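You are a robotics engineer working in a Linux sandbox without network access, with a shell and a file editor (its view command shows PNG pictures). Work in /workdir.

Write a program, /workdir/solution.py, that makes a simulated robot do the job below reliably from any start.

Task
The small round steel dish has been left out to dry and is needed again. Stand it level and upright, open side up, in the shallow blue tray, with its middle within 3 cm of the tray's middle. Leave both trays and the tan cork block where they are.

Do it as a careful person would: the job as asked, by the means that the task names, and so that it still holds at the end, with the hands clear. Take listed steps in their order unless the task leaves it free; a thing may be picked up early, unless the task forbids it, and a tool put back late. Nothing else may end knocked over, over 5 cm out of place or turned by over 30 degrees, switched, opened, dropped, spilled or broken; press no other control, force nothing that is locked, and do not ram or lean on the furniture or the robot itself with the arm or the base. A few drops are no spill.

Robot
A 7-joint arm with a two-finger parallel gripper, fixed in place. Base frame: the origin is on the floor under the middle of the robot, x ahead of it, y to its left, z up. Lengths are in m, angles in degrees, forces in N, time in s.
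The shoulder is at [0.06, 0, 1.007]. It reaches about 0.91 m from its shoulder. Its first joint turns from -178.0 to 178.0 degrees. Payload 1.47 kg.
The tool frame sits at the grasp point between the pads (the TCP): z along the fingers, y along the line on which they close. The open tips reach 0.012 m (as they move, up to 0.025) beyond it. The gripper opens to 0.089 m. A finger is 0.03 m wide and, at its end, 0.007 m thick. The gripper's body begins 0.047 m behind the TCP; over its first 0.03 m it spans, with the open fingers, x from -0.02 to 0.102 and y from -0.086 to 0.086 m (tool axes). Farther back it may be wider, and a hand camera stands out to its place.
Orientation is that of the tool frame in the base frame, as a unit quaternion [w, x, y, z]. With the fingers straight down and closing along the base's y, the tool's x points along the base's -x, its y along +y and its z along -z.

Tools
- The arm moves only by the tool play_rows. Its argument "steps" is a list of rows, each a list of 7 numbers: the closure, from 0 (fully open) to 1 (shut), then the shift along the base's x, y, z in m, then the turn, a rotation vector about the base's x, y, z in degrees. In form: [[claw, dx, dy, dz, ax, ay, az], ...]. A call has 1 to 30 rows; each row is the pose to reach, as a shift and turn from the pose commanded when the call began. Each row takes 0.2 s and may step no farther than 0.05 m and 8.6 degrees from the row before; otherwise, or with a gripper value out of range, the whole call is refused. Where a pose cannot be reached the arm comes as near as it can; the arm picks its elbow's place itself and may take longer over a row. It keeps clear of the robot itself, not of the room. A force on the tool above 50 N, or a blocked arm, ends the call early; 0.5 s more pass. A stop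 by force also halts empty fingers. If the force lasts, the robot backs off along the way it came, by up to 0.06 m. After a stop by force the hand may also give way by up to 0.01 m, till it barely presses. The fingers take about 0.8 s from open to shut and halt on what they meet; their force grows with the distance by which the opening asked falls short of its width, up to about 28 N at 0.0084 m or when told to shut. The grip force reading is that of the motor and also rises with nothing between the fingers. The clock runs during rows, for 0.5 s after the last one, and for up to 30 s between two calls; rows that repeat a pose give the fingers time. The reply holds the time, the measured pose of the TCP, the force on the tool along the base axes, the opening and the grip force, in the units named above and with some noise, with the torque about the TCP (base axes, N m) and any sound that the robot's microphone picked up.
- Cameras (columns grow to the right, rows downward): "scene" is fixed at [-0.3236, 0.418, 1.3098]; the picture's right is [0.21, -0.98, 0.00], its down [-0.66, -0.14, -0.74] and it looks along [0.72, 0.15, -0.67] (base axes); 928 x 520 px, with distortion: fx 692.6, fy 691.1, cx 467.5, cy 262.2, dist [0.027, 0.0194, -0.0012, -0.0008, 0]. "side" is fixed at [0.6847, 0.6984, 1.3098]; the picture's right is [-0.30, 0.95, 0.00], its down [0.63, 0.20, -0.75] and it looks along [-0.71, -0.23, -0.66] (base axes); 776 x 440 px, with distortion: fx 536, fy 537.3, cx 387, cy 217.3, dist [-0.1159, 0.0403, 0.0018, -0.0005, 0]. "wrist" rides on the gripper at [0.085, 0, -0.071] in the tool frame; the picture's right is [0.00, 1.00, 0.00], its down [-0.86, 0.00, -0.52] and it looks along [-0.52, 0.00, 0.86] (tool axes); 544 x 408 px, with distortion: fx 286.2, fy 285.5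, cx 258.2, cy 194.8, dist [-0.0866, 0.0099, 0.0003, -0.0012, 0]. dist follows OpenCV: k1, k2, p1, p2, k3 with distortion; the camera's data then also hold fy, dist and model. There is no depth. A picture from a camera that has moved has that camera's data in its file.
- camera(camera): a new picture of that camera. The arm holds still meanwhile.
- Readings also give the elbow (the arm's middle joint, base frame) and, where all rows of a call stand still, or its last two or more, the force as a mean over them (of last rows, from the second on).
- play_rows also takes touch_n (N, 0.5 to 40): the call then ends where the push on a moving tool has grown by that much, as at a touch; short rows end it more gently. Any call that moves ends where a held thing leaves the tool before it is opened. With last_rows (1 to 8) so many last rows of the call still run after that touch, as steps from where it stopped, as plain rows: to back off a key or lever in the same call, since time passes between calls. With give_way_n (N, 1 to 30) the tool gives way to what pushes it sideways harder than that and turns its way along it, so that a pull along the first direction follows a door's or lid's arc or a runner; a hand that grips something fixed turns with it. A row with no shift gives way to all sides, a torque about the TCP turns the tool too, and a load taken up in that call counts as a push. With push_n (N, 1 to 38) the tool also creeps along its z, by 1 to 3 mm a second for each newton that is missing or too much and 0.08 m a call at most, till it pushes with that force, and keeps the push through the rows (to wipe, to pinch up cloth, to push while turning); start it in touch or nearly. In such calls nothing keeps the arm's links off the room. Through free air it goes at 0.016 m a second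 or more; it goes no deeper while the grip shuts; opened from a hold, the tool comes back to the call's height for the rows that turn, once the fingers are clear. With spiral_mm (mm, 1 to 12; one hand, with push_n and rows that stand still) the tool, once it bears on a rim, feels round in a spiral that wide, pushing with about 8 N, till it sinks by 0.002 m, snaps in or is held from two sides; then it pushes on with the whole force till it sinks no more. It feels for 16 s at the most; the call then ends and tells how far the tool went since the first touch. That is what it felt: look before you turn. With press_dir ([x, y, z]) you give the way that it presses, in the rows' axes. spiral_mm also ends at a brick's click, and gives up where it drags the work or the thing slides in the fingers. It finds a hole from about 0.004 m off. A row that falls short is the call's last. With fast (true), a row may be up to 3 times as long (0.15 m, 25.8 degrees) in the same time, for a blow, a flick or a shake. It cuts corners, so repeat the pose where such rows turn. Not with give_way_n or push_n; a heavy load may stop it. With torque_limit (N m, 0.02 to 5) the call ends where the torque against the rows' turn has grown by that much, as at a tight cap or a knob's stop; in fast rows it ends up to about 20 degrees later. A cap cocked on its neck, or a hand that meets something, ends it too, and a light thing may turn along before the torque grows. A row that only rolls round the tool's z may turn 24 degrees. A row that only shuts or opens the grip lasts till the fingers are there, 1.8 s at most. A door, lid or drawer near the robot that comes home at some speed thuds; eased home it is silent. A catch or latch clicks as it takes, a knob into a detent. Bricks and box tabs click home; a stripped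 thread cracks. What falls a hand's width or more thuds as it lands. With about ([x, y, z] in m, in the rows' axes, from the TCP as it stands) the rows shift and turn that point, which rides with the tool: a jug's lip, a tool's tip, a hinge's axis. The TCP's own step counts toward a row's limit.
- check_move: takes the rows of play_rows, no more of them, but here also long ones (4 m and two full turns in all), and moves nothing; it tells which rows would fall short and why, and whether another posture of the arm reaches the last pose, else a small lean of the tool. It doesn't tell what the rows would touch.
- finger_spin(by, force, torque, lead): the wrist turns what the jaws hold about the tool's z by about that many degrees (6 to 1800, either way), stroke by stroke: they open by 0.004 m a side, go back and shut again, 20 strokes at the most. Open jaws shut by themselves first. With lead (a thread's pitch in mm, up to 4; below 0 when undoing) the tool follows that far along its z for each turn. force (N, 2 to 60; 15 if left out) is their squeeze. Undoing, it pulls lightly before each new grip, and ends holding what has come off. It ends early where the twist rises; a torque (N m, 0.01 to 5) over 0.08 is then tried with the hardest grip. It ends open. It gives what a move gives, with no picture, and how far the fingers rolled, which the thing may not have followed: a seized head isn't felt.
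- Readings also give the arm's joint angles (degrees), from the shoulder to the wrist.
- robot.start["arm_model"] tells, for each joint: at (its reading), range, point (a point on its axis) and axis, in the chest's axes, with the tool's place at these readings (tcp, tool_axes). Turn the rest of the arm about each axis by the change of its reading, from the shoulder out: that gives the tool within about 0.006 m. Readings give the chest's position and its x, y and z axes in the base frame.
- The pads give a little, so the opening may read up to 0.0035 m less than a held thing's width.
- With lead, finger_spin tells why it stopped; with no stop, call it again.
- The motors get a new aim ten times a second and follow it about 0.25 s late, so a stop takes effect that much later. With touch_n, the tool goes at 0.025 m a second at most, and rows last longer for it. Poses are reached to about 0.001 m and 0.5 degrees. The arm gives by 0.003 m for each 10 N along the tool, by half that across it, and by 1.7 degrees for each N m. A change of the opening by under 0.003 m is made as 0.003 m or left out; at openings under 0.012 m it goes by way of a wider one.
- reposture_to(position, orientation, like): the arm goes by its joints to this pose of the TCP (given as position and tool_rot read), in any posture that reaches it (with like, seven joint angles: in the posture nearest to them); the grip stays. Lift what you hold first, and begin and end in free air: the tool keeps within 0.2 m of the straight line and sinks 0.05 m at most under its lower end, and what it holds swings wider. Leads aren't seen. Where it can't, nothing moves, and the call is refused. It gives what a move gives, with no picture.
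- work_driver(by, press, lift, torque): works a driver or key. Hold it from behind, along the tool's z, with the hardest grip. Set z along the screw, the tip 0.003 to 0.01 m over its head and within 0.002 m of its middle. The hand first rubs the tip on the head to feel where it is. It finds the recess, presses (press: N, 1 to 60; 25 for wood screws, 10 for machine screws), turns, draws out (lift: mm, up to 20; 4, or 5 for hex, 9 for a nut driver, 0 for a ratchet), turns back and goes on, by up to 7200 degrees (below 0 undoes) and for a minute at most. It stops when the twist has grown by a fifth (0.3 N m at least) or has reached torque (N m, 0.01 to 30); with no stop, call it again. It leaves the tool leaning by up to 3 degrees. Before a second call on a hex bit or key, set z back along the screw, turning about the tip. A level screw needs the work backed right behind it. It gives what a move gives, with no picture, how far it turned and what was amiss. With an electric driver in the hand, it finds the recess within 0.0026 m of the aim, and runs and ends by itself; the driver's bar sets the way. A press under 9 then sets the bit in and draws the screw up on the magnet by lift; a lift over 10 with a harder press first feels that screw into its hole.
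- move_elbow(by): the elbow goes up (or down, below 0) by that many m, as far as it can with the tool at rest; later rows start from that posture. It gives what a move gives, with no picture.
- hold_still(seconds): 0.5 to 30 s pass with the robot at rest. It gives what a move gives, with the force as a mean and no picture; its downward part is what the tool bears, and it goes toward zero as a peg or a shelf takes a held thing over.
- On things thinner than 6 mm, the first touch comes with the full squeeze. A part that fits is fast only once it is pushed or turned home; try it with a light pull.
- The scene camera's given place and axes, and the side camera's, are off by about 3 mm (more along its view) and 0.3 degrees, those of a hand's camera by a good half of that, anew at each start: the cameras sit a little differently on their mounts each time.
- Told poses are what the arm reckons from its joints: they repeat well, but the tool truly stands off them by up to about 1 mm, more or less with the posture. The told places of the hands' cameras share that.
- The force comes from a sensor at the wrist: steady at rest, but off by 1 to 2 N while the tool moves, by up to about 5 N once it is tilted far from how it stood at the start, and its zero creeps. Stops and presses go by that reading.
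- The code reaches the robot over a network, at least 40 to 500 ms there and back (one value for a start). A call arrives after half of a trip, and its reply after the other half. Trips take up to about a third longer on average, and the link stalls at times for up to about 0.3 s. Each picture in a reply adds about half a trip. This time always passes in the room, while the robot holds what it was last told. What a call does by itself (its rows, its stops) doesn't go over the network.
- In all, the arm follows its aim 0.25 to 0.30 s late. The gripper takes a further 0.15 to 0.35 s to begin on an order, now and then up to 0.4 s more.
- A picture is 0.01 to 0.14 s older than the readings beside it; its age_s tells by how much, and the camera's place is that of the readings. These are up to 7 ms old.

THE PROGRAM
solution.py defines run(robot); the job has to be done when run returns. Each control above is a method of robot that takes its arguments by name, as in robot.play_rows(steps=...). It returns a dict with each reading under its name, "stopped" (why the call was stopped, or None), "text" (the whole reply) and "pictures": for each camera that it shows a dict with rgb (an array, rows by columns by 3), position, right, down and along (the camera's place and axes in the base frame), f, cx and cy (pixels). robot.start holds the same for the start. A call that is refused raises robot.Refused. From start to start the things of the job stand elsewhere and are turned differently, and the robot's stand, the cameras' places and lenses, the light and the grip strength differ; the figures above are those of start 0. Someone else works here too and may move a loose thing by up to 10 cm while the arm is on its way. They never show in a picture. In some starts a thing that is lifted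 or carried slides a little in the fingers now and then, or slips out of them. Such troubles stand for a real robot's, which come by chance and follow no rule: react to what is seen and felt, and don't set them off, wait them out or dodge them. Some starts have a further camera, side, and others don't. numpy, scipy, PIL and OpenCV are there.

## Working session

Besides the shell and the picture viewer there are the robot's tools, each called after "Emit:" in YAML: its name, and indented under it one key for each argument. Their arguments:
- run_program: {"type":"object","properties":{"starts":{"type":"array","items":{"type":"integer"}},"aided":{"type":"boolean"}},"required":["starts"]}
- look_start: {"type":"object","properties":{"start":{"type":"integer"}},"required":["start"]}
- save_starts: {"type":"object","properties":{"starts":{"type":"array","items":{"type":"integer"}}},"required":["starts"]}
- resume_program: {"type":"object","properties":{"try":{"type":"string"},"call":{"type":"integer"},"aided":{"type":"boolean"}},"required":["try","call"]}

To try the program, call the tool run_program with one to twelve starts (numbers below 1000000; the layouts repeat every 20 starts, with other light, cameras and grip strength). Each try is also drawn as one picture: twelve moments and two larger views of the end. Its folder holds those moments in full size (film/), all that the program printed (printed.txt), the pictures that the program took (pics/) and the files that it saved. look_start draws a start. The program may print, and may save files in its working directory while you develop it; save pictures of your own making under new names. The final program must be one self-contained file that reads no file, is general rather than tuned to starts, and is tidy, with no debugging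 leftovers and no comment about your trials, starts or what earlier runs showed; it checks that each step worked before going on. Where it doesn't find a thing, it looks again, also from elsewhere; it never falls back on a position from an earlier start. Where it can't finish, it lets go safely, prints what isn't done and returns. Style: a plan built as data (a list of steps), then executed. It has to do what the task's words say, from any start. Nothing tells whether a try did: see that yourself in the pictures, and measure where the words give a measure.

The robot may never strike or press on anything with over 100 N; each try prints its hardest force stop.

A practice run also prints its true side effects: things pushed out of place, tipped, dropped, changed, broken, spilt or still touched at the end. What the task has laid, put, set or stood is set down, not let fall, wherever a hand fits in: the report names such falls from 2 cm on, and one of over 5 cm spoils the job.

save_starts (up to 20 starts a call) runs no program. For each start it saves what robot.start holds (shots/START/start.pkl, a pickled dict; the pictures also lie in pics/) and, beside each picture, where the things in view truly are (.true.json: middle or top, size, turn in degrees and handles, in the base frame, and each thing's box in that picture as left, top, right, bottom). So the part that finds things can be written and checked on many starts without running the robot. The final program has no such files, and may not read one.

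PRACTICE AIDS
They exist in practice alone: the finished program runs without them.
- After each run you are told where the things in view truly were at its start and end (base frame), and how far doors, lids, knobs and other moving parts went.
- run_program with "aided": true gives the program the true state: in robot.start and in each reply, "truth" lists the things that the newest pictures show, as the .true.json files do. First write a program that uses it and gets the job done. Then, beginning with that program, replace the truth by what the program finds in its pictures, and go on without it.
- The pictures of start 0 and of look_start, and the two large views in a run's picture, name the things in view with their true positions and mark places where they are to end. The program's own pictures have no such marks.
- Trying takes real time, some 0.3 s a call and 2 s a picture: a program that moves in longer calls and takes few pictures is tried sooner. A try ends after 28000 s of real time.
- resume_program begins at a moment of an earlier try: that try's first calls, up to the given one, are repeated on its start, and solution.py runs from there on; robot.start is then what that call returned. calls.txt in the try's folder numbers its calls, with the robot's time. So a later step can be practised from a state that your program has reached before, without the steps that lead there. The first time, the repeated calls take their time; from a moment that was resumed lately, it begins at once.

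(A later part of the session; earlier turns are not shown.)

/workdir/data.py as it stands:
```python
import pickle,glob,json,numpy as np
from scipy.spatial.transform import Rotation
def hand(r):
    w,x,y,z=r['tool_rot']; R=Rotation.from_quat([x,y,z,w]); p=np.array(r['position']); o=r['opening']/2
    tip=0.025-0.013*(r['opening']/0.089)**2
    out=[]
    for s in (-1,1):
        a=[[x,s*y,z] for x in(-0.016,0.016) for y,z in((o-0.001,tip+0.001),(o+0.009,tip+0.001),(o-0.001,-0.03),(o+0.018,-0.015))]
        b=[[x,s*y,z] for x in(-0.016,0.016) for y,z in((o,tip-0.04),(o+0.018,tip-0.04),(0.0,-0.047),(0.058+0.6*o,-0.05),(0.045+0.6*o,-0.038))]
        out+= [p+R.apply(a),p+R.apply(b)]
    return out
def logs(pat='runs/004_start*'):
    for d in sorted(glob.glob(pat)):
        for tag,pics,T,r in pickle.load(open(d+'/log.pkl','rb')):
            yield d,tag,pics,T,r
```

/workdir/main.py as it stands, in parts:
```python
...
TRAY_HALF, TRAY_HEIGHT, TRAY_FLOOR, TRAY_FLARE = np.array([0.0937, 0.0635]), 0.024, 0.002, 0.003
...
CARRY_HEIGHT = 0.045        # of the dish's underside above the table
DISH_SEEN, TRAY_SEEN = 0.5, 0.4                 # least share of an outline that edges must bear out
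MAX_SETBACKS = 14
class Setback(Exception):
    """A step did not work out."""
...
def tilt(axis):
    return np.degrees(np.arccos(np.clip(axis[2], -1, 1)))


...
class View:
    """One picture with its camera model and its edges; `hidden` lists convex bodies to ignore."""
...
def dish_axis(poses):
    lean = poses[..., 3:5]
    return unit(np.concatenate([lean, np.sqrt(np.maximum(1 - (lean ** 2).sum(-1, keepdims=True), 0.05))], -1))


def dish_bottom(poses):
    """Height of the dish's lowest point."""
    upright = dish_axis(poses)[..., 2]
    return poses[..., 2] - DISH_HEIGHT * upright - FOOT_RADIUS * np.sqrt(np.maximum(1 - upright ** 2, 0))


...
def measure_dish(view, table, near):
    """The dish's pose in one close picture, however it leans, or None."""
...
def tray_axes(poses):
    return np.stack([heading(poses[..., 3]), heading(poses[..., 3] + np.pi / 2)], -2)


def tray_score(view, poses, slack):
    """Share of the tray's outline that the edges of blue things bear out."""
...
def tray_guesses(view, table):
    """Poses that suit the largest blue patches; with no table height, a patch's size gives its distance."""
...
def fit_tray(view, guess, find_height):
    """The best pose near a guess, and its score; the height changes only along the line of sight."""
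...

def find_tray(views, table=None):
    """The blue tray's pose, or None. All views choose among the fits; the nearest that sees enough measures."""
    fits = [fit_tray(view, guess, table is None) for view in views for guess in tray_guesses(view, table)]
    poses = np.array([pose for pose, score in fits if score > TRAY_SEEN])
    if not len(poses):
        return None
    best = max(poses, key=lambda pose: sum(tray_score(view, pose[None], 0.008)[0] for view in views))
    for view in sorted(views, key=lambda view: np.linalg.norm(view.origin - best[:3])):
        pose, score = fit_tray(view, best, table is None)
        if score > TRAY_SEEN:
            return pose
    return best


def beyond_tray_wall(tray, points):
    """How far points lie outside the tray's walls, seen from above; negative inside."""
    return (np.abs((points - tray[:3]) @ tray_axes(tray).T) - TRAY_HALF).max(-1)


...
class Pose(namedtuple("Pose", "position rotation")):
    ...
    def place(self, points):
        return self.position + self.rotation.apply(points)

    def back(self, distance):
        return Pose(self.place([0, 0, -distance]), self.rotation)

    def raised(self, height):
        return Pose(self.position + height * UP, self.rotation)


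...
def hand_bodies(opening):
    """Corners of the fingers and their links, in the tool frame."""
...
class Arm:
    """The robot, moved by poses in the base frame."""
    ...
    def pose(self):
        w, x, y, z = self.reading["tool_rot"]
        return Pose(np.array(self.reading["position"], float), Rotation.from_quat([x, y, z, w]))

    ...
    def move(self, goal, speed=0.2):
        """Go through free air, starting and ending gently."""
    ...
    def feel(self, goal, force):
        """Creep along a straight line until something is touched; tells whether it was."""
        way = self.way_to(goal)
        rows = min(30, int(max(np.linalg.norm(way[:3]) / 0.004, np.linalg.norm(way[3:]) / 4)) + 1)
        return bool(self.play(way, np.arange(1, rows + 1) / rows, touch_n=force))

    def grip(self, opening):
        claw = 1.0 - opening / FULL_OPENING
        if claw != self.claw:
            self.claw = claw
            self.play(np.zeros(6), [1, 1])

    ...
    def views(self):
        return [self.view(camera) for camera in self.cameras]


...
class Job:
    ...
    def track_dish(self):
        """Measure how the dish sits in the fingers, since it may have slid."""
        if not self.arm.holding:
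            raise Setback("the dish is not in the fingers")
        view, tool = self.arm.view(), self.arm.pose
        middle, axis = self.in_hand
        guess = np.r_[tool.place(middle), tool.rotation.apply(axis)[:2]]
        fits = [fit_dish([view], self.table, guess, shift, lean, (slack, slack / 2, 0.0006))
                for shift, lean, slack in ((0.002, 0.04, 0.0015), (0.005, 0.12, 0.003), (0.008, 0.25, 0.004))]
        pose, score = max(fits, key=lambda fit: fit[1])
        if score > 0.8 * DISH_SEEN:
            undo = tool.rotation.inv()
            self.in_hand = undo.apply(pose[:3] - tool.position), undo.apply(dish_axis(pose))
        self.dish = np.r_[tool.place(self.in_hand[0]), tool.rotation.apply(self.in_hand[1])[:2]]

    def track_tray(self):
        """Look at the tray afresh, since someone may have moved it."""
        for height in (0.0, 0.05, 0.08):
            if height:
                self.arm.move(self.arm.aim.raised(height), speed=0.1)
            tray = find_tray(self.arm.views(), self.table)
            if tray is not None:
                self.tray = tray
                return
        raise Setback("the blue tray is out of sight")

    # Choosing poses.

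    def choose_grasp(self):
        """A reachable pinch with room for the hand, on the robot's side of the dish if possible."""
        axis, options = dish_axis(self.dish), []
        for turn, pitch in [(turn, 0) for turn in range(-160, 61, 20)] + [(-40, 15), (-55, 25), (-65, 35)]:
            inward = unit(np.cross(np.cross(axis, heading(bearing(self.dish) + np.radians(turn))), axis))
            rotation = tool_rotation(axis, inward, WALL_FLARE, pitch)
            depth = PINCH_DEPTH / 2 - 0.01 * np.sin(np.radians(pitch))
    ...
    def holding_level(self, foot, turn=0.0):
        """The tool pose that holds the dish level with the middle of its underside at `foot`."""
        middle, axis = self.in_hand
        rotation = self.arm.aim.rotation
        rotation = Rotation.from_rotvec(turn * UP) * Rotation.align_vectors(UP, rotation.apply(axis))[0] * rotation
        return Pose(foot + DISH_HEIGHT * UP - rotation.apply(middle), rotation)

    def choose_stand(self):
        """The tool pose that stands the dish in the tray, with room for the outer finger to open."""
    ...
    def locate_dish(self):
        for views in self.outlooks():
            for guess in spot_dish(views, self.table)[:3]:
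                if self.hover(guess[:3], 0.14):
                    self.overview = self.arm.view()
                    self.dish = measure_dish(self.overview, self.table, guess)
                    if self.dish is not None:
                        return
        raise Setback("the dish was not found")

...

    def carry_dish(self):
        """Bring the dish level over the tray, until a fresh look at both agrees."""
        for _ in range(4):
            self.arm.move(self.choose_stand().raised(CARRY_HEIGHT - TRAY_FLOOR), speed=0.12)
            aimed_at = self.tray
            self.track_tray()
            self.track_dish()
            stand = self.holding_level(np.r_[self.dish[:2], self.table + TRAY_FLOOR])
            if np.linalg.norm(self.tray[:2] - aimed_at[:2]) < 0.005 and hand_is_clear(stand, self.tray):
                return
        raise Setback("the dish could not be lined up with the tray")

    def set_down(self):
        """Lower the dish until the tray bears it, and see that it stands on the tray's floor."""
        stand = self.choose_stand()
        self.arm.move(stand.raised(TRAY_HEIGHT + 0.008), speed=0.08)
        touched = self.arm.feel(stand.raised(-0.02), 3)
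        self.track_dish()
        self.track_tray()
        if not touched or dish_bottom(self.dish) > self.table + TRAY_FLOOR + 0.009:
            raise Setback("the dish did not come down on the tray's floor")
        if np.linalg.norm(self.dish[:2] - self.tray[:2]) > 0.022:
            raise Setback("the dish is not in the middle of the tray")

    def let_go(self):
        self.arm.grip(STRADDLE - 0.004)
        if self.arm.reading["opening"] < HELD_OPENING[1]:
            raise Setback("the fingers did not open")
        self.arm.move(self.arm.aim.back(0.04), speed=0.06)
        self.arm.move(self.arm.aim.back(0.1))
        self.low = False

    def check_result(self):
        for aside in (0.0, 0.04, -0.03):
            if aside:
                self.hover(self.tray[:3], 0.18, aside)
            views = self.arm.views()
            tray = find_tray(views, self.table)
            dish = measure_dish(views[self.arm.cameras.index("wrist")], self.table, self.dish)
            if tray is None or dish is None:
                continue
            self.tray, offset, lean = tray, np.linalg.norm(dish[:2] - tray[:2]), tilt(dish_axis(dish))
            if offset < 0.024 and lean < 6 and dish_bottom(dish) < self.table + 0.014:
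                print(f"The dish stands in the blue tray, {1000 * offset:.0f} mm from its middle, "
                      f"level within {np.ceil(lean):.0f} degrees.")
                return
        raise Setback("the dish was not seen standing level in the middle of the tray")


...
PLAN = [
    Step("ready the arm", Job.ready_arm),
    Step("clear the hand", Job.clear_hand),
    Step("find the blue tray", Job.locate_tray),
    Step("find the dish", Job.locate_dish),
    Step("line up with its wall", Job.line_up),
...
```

```bash
cd /workdir; python3 - <<'E'
s=open('main.py').read()
a=s.index('def find_tray('); b=s.index('def beyond_tray_wall(')
s=s[:a]+'''def find_tray(views, table=None, last=None):
    """The blue tray's pose, or None. Telling its height as well takes a sight of all four sides."""
    fits = [fit_tray(view, guess, table is None) for view in views
            for guess in [*tray_guesses(view, table), last] if guess is not None]
    poses = [pose for pose, score in fits if score > (TRAY_WHOLE if table is None else TRAY_SEEN)]
    return max(poses, key=lambda pose: sum(tray_score(view, pose[None], 0.004)[0] for view in views), default=None)


'''+s[b:]
s=s.replace("DISH_SEEN, TRAY_SEEN = 0.5, 0.4                 # least share of an outline that edges must bear out",
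"DISH_SEEN, TRAY_SEEN, TRAY_WHOLE = 0.5, 0.35, 0.65      # least share of an outline that edges must bear out")
a=s.index('    def track_tray('); b=s.index('    # Choosing poses.')
s=s[:a]+s[b:]
a=s.index('    def carry_dish('); b=s.index('    def let_go(')
s=s[:a]+'''    def carry_dish(self):
        """Bring the dish level over the tray, and see from there that nobody has moved the tray."""
        for higher in (0.0, 0.0, 0.05, 0.12, 0.05):
            self.arm.move(self.choose_stand().raised(CARRY_HEIGHT - TRAY_FLOOR + higher), speed=0.12)
            view = self.track_dish()
            close = find_tray([view], self.table, self.tray)
            if close is not None and np.linalg.norm(close[:2] - self.tray[:2]) < 0.007:
                self.tray = close
                return
            tray = close if close is not None else find_tray(self.arm.views(), self.table)
            if tray is not None:
                self.tray = tray
        raise Setback("the tray was not seen under the dish")

    def set_down(self):
        """Lower the dish until it is borne, and see that this is by the tray's floor and not by its wall."""
        stand = self.choose_stand()
        self.arm.move(stand.raised(TRAY_HEIGHT + 0.008), speed=0.08)
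        touched = self.arm.feel(stand.raised(-0.02), 3)
        self.track_dish()
        if not touched or dish_bottom(self.dish) > self.table + TRAY_FLOOR + 0.009:
            raise Setback("the dish did not come down on the tray's floor")

'''+s[b:]
s=s.replace('''        self.dish = np.r_[tool.place(self.in_hand[0]), tool.rotation.apply(self.in_hand[1])[:2]]
''','''        self.dish = np.r_[tool.place(self.in_hand[0]), tool.rotation.apply(self.in_hand[1])[:2]]
        return view
''').replace('"""Measure how the dish sits in the fingers, since it may have slid."""','"""Measure how the dish sits in the fingers, since it may have slid; gives the picture."""')
s=s.replace('''            views = self.arm.views()
            tray = find_tray(views, self.table)
            dish = measure_dish(views[self.arm.cameras.index("wrist")], self.table, self.dish)
''','''            view = self.arm.view()
            tray, dish = find_tray([view], self.table, self.tray), measure_dish(view, self.table, self.dish)
''')
open('main.py','w').write(s)
E
cp main.py solution.py
python3 t7.py 2>&1 | head -2
cat > tail.py <<'E'


# ======== practice harness (not part of the final program)
_run = run
def run(robot):
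    import sys, pickle
    sys.stdout = open('out.txt', 'w', buffering=1)
    np.set_printoptions(precision=4, suppress=True, linewidth=200)
    start = robot.start
    seed = int(abs(start['pictures']['scene']['f'] * 10 + start['pictures']['wrist']['cx'] * 1000))
    rng = np.random.default_rng(seed)
    if NO_SIDE: start['pictures'].pop('side', None)
    T = {}
    def truth(r):
        for t in r.get('truth', []): T[t['name']] = t
    truth(start)
    _view = Arm.view
    def view(self, camera='wrist'):
        r = self.robot.camera(camera=camera); truth(r)
        bodies = hand_bodies(self.reading["opening"]) if camera == "wrist" else []
        return View(r['pictures'][camera], [self.pose.place(b) for b in bodies])
    Arm.view = view
    fired = []
    def wrap(step):
        def action(job):
            if step.name == 'carry it over the tray' and len(fired) < FAULTS:
                fired.append(1); fault(job, rng, T, len(fired))
            try: step.action(job)
            finally:
                D = T.get('steel alcohol dish', {}); r = job.arm.reading
                d = None if job.dish is None else (job.dish[:3] - 0.016 * dish_axis(job.dish), round(float(tilt(dish_axis(job.dish))), 1))
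                print(f"[{step.name}] t={r['t']} open={r['opening']} q={np.round(r['joint angles']).astype(int)} tray={job.tray} dish={d} true={D.get('centre')},{D.get('tilt')}".replace('array', ''))
        return step._replace(action=action)
    PLAN[:] = [wrap(s) for s in PLAN]
    _run(robot)
E
cat > f_drop.py <<'E'
NO_SIDE = True
FAULTS = 2
def fault(job, rng, T, n):
    arm = job.arm
    if n == 1:
        a, b = job.dish[:2], job.tray[:2]
        at = a + (b - a) / np.linalg.norm(b - a) * rng.uniform(0.01, 0.07)
    else:
        k = rng.integers(2); o = np.zeros(2); o[k] = TRAY_HALF[k] + rng.uniform(-0.035, 0.035)
        at = min((job.tray[:2] + s * o @ tray_axes(job.tray)[:, :2] for s in (1, -1)), key=lambda p: np.linalg.norm(p - [0.6, 0.5] if job.tray[0] > 0.2 else p - [0.3, 0.7]))
    arm.move(job.holding_level(np.r_[at, job.table + CARRY_HEIGHT]), speed=0.12)
    arm.grip(0.05); arm.move(arm.aim.back(0.03)); arm.grip(0.0)
    print('FAULT drop at', at)
    raise Setback('injected')
E
cat main.py tail.py f_drop.py > solution.py
```

```text
scene [7, 28, 31, 9, 9, 48, 20, 26, 16, 9, 14, 15, 25, 13, 13, 7, 16, 5, 12, 16]
scene,side,wrist [6, 4, 28, 9, 9, 48, 3, 4, 16, 9, 14, 8, 14, 13, 2, 16, 16, 5, 18, 16]
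```

Emit:
run_program:
  starts: [20,21,22,23,24,25]
  aided: true

```text
start 20: the program ran to its end; ended at 93 s after 91 calls; force stops 0; side effects: none; picture: runs/007_start20/film.png
truly, at the start (base frame, m): steel alcohol dish middle [0.28, 0.63, 0.742], turned 0.0 degrees; board tray top [0.125, 0.63, 0.702], turned 114.0 degrees; blue board tray middle [0.125, 0.63, 0.712], turned 114.0 degrees; cork sanding block middle [0.348, 0.6, 0.715], turned 0.0 degrees; grey scrap tray middle [0.34, 0.6, 0.712], turned 0.0 degrees
truly, at the end (base frame, m): steel alcohol dish middle [0.126, 0.632, 0.718], turned 5.0 degrees; board tray top [0.125, 0.63, 0.702], turned 114.0 degrees; blue board tray middle [0.125, 0.63, 0.712], turned 114.0 degrees; grey scrap tray middle [0.34, 0.6, 0.712], turned 0.0 degrees; cork sanding block middle [0.348, 0.6, 0.715], turned 0.0 degrees; small ivory phone shell middle [-0.101, 0.829, 0.709], turned -5.0 degrees; white backlight panel middle [-0.126, 0.817, 0.713], turned -38.0 degrees; black phone back cover middle [-0.067, 0.859, 0.702], turned 38.0 degrees; foil tape strip middle [0.271, 0.935, 0.952], turned -16.0 degrees; charging board middle [0.252, 0.957, 0.954], turned -16.0 degrees; empty red can middle [-0.254, 0.716, 0.768], turned -42.0 degrees; half-peeled display middle [-0.154, 0.842, 0.712], turned -32.0 degrees; brass stud middle [0.018, 0.971, 0.954], turned 143.0 degrees; stripped phone frame middle [0.312, 0.94, 0.953], turned -16.0 degrees; white tablet back cover middle [-0.172, 0.831, 0.707], turned 1.0 degrees; pliers handle middle [0.141, 0.989, 0.963], turned to 0.0 degrees (shut 0.0, open 38.0)
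truly, parts that move: pliers handle turns from 0 (shut) to 38 (open) degrees: 0 at the start, 0 to 0 on the way, 0 at the end

start 21: the program ran to its end; ended at 263 s after 275 calls; force stops 0; side effects: steel alcohol dish was let fall 2 cm into its place; picture: runs/007_start21/film.png
truly, at the start (base frame, m): steel alcohol dish middle [0.644, 0.319, 0.742], turned -45.0 degrees; board tray top [0.229, 0.484, 0.702], turned 133.0 degrees; cork sanding block middle [0.67, 0.249, 0.715], turned -45.0 degrees; grey scrap tray middle [0.665, 0.255, 0.712], turned -45.0 degrees; blue board tray middle [0.229, 0.484, 0.712], turned 133.0 degrees
truly, at the end (base frame, m): steel alcohol dish middle [0.622, 0.318, 0.733], turned -58.0 degrees; board tray top [0.229, 0.484, 0.702], turned 133.0 degrees; empty red can middle [0.326, 0.757, 0.768], turned -89.0 degrees; white backlight panel middle [0.489, 0.738, 0.713], turned -83.0 degrees; small ivory phone shell middle [0.514, 0.729, 0.709], turned -50.0 degrees; half-peeled display middle [0.486, 0.775, 0.712], turned -77.0 degrees; white tablet back cover middle [0.466, 0.78, 0.707], turned -44.0 degrees; black phone back cover middle [0.56, 0.726, 0.702], turned -7.0 degrees; blue board tray middle [0.229, 0.484, 0.712], turned 133.0 degrees; brass stud middle [0.699, 0.745, 0.954], turned 98.0 degrees; clear lens offcut middle [0.509, 0.873, 0.701], turned -60.0 degrees; shield scrap middle [0.744, 0.732, 0.951], turned -45.0 degrees; flex connector middle [0.481, 0.948, 0.701], turned -30.0 degrees; black tablet back cover middle [0.735, 0.827, 0.954], turned -48.0 degrees; long-nose pliers middle [0.819, 0.697, 0.964], turned 4.0 degrees; pliers handle middle [0.799, 0.671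, 0.963], turned to 0.0 degrees (shut 0.0, open 38.0)
truly, parts that move: foil tape tail turns from 0 (shut) to 100 (open) degrees: -0.2 at the start, -0.2 to -0.2 on the way, -0.2 at the end; foil tape tail turns from 0 (shut) to 100 (open) degrees: 0.2 at the start, 0.2 to 0.2 on the way, 0.2 at the end; curved tweezers arm turns from 0 (shut) to 4 (open) degrees: -0 at the start, -0 to -0 on the way, -0 at the end; pliers handle turns from 0 (shut) to 38 (open) degrees: 0 at the start, 0 to 0 on the way, 0 at the end

start 22: the program ran to its end; ended at 149 s after 99 calls; force stops 0; side effects: none; picture: runs/007_start22/film.png
truly, at the start (base frame, m): steel alcohol dish middle [0.28, 0.68, 0.742], turned 0.0 degrees; board tray top [0.091, 0.579, 0.702], turned -127.0 degrees; blue board tray middle [0.091, 0.579, 0.712], turned -127.0 degrees
truly, at the end (base frame, m): steel alcohol dish middle [0.09, 0.579, 0.718], turned 38.0 degrees; board tray top [0.09, 0.579, 0.702], turned -127.0 degrees; blue board tray middle [0.09, 0.579, 0.712], turned -127.0 degrees; grey scrap tray middle [0.34, 0.65, 0.712], turned 0.0 degrees; cork sanding block middle [0.351, 0.649, 0.715], turned -1.0 degrees
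truly, parts that move: foil tape tail turns from 0 (shut) to 100 (open) degrees: -0.2 at the start, -0.2 to -0.2 on the way, -0.2 at the end; foil tape tail turns from 0 (shut) to 100 (open) degrees: 0.2 at the start, 0.2 to 0.2 on the way, 0.2 at the end; curved tweezers arm turns from 0 (shut) to 4 (open) degrees: -0 at the start, -0 to -0 on the way, -0 at the end; pliers handle turns from 0 (shut) to 38 (open) degrees: 0 at the start, 0 to 0 on the way, 0 at the end; foil tape tail turns from 0 (shut) to 100 (open) degrees: -0.2 at the start, -0.2 to -0.2 on the way, -0.2 at the end

start 23: the program ran to its end; ended at 111 s after 92 calls; force stops 0; side effects: none; picture: runs/007_start23/film.png
truly, at the start (base frame, m): steel alcohol dish middle [0.573, 0.319, 0.742], turned -45.0 degrees; board tray top [0.292, 0.525, 0.702], turned -172.0 degrees; cork sanding block middle [0.6, 0.249, 0.715], turned -45.0 degrees; grey scrap tray middle [0.594, 0.255, 0.712], turned -45.0 degrees; blue board tray middle [0.292, 0.525, 0.712], turned -172.0 degrees
truly, at the end (base frame, m): steel alcohol dish middle [0.292, 0.526, 0.718], turned 49.0 degrees; board tray top [0.292, 0.525, 0.702], turned -172.0 degrees; blue board tray middle [0.292, 0.525, 0.712], turned -172.0 degrees; empty red can middle [0.256, 0.757, 0.768], turned -87.0 degrees; white backlight panel middle [0.418, 0.738, 0.713], turned -83.0 degrees; small ivory phone shell middle [0.443, 0.729, 0.709], turned -50.0 degrees; white tablet back cover middle [0.395, 0.78, 0.707], turned -44.0 degrees; half-peeled display middle [0.415, 0.775, 0.712], turned -77.0 degrees; black phone back cover middle [0.489, 0.726, 0.702], turned -7.0 degrees; grey scrap tray middle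 [0.594, 0.255, 0.712], turned -45.0 degrees; cork sanding block middle [0.6, 0.249, 0.715], turned -45.0 degrees
truly, parts that move: foil tape tail turns from 0 (shut) to 100 (open) degrees: -0.2 at the start, -0.2 to -0.2 on the way, -0.2 at the end; foil tape tail turns from 0 (shut) to 100 (open) degrees: 0.2 at the start, 0.2 to 0.2 on the way, 0.2 at the end; curved tweezers arm turns from 0 (shut) to 4 (open) degrees: -0 at the start, -0 to -0 on the way, -0 at the end; pliers handle turns from 0 (shut) to 38 (open) degrees: 0 at the start, 0 to 0 on the way, 0 at the end

start 24: the program ran to its end; ended at 491 s after 505 calls; force stops 0; side effects: none; picture: runs/007_start24/film.png
truly, at the start (base frame, m): steel alcohol dish middle [0.644, 0.389, 0.742], turned -45.0 degrees; board tray top [0.425, 0.572, 0.702], turned 144.0 degrees
truly, at the end (base frame, m): steel alcohol dish middle [0.484, 0.526, 0.733], turned -27.0 degrees; board tray top [0.425, 0.572, 0.702], turned 144.0 degrees; blue board tray middle [0.425, 0.572, 0.712], turned 144.0 degrees; empty red can middle [0.326, 0.828, 0.768], turned -87.0 degrees; white backlight panel middle [0.489, 0.809, 0.713], turned -83.0 degrees; small ivory phone shell middle [0.514, 0.799, 0.709], turned -50.0 degrees; black phone back cover middle [0.559, 0.796, 0.702], turned -7.0 degrees; half-peeled display middle [0.486, 0.845, 0.712], turned -77.0 degrees; white tablet back cover middle [0.466, 0.851, 0.707], turned -44.0 degrees; grey scrap tray middle [0.665, 0.325, 0.712], turned -45.0 degrees; cork sanding block middle [0.67, 0.319, 0.715], turned -45.0 degrees; brass stud middle [0.699, 0.816, 0.954], turned 98.0 degrees
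truly, parts that move: near board catch slides from 0 (shut) to 1 (open) mm: -0 at the start, -0 to -0 on the way, -0 at the end; foil tape tail turns from 0 (shut) to 100 (open) degrees: -0.2 at the start, -0.2 to -0.2 on the way, -0.2 at the end; foil tape tail turns from 0 (shut) to 100 (open) degrees: 0.2 at the start, 0.2 to 0.2 on the way, 0.2 at the end; curved tweezers arm turns from 0 (shut) to 4 (open) degrees: -0 at the start, -0 to -0 on the way, -0 at the end; pliers handle turns from 0 (shut) to 38 (open) degrees: 0 at the start, 0 to 0 on the way, 0 at the end

start 25: the program ran to its end; ended at 114 s after 91 calls; force stops 0; side effects: none; picture: runs/007_start25/film.png
truly, at the start (base frame, m): steel alcohol dish middle [0.679, 0.283, 0.742], turned -45.0 degrees; board tray top [0.305, 0.513, 0.702], turned 169.0 degrees; blue board tray middle [0.305, 0.513, 0.712], turned 169.0 degrees; empty red can middle [0.362, 0.721, 0.768], turned -87.0 degrees
truly, at the end (base frame, m): steel alcohol dish middle [0.305, 0.515, 0.718], turned -117.0 degrees; board tray top [0.306, 0.513, 0.702], turned 169.0 degrees; blue board tray middle [0.306, 0.513, 0.712], turned 169.0 degrees; empty red can middle [0.362, 0.721, 0.768], turned -87.0 degrees; white backlight panel middle [0.524, 0.702, 0.713], turned -83.0 degrees; white tablet back cover middle [0.501, 0.744, 0.707], turned -44.0 degrees; small ivory phone shell middle [0.55, 0.693, 0.709], turned -50.0 degrees; half-peeled display middle [0.522, 0.739, 0.712], turned -77.0 degrees; black phone back cover middle [0.595, 0.69, 0.702], turned -7.0 degrees
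truly, parts that move: foil tape tail turns from 0 (shut) to 100 (open) degrees: -0.2 at the start, -0.2 to -0.2 on the way, -0.2 at the end; foil tape tail turns from 0 (shut) to 100 (open) degrees: 0.2 at the start, 0.2 to 0.2 on the way, 0.2 at the end; curved tweezers arm turns from 0 (shut) to 4 (open) degrees: -0 at the start, -0 to -0 on the way, -0 at the end; pliers handle turns from 0 (shut) to 38 (open) degrees: 0 at the start, 0 to 0 on the way, 0 at the end; foil tape tail turns from 0 (shut) to 100 (open) degrees: -0.2 at the start, -0.2 to -0.2 on the way, -0.2 at the end
```

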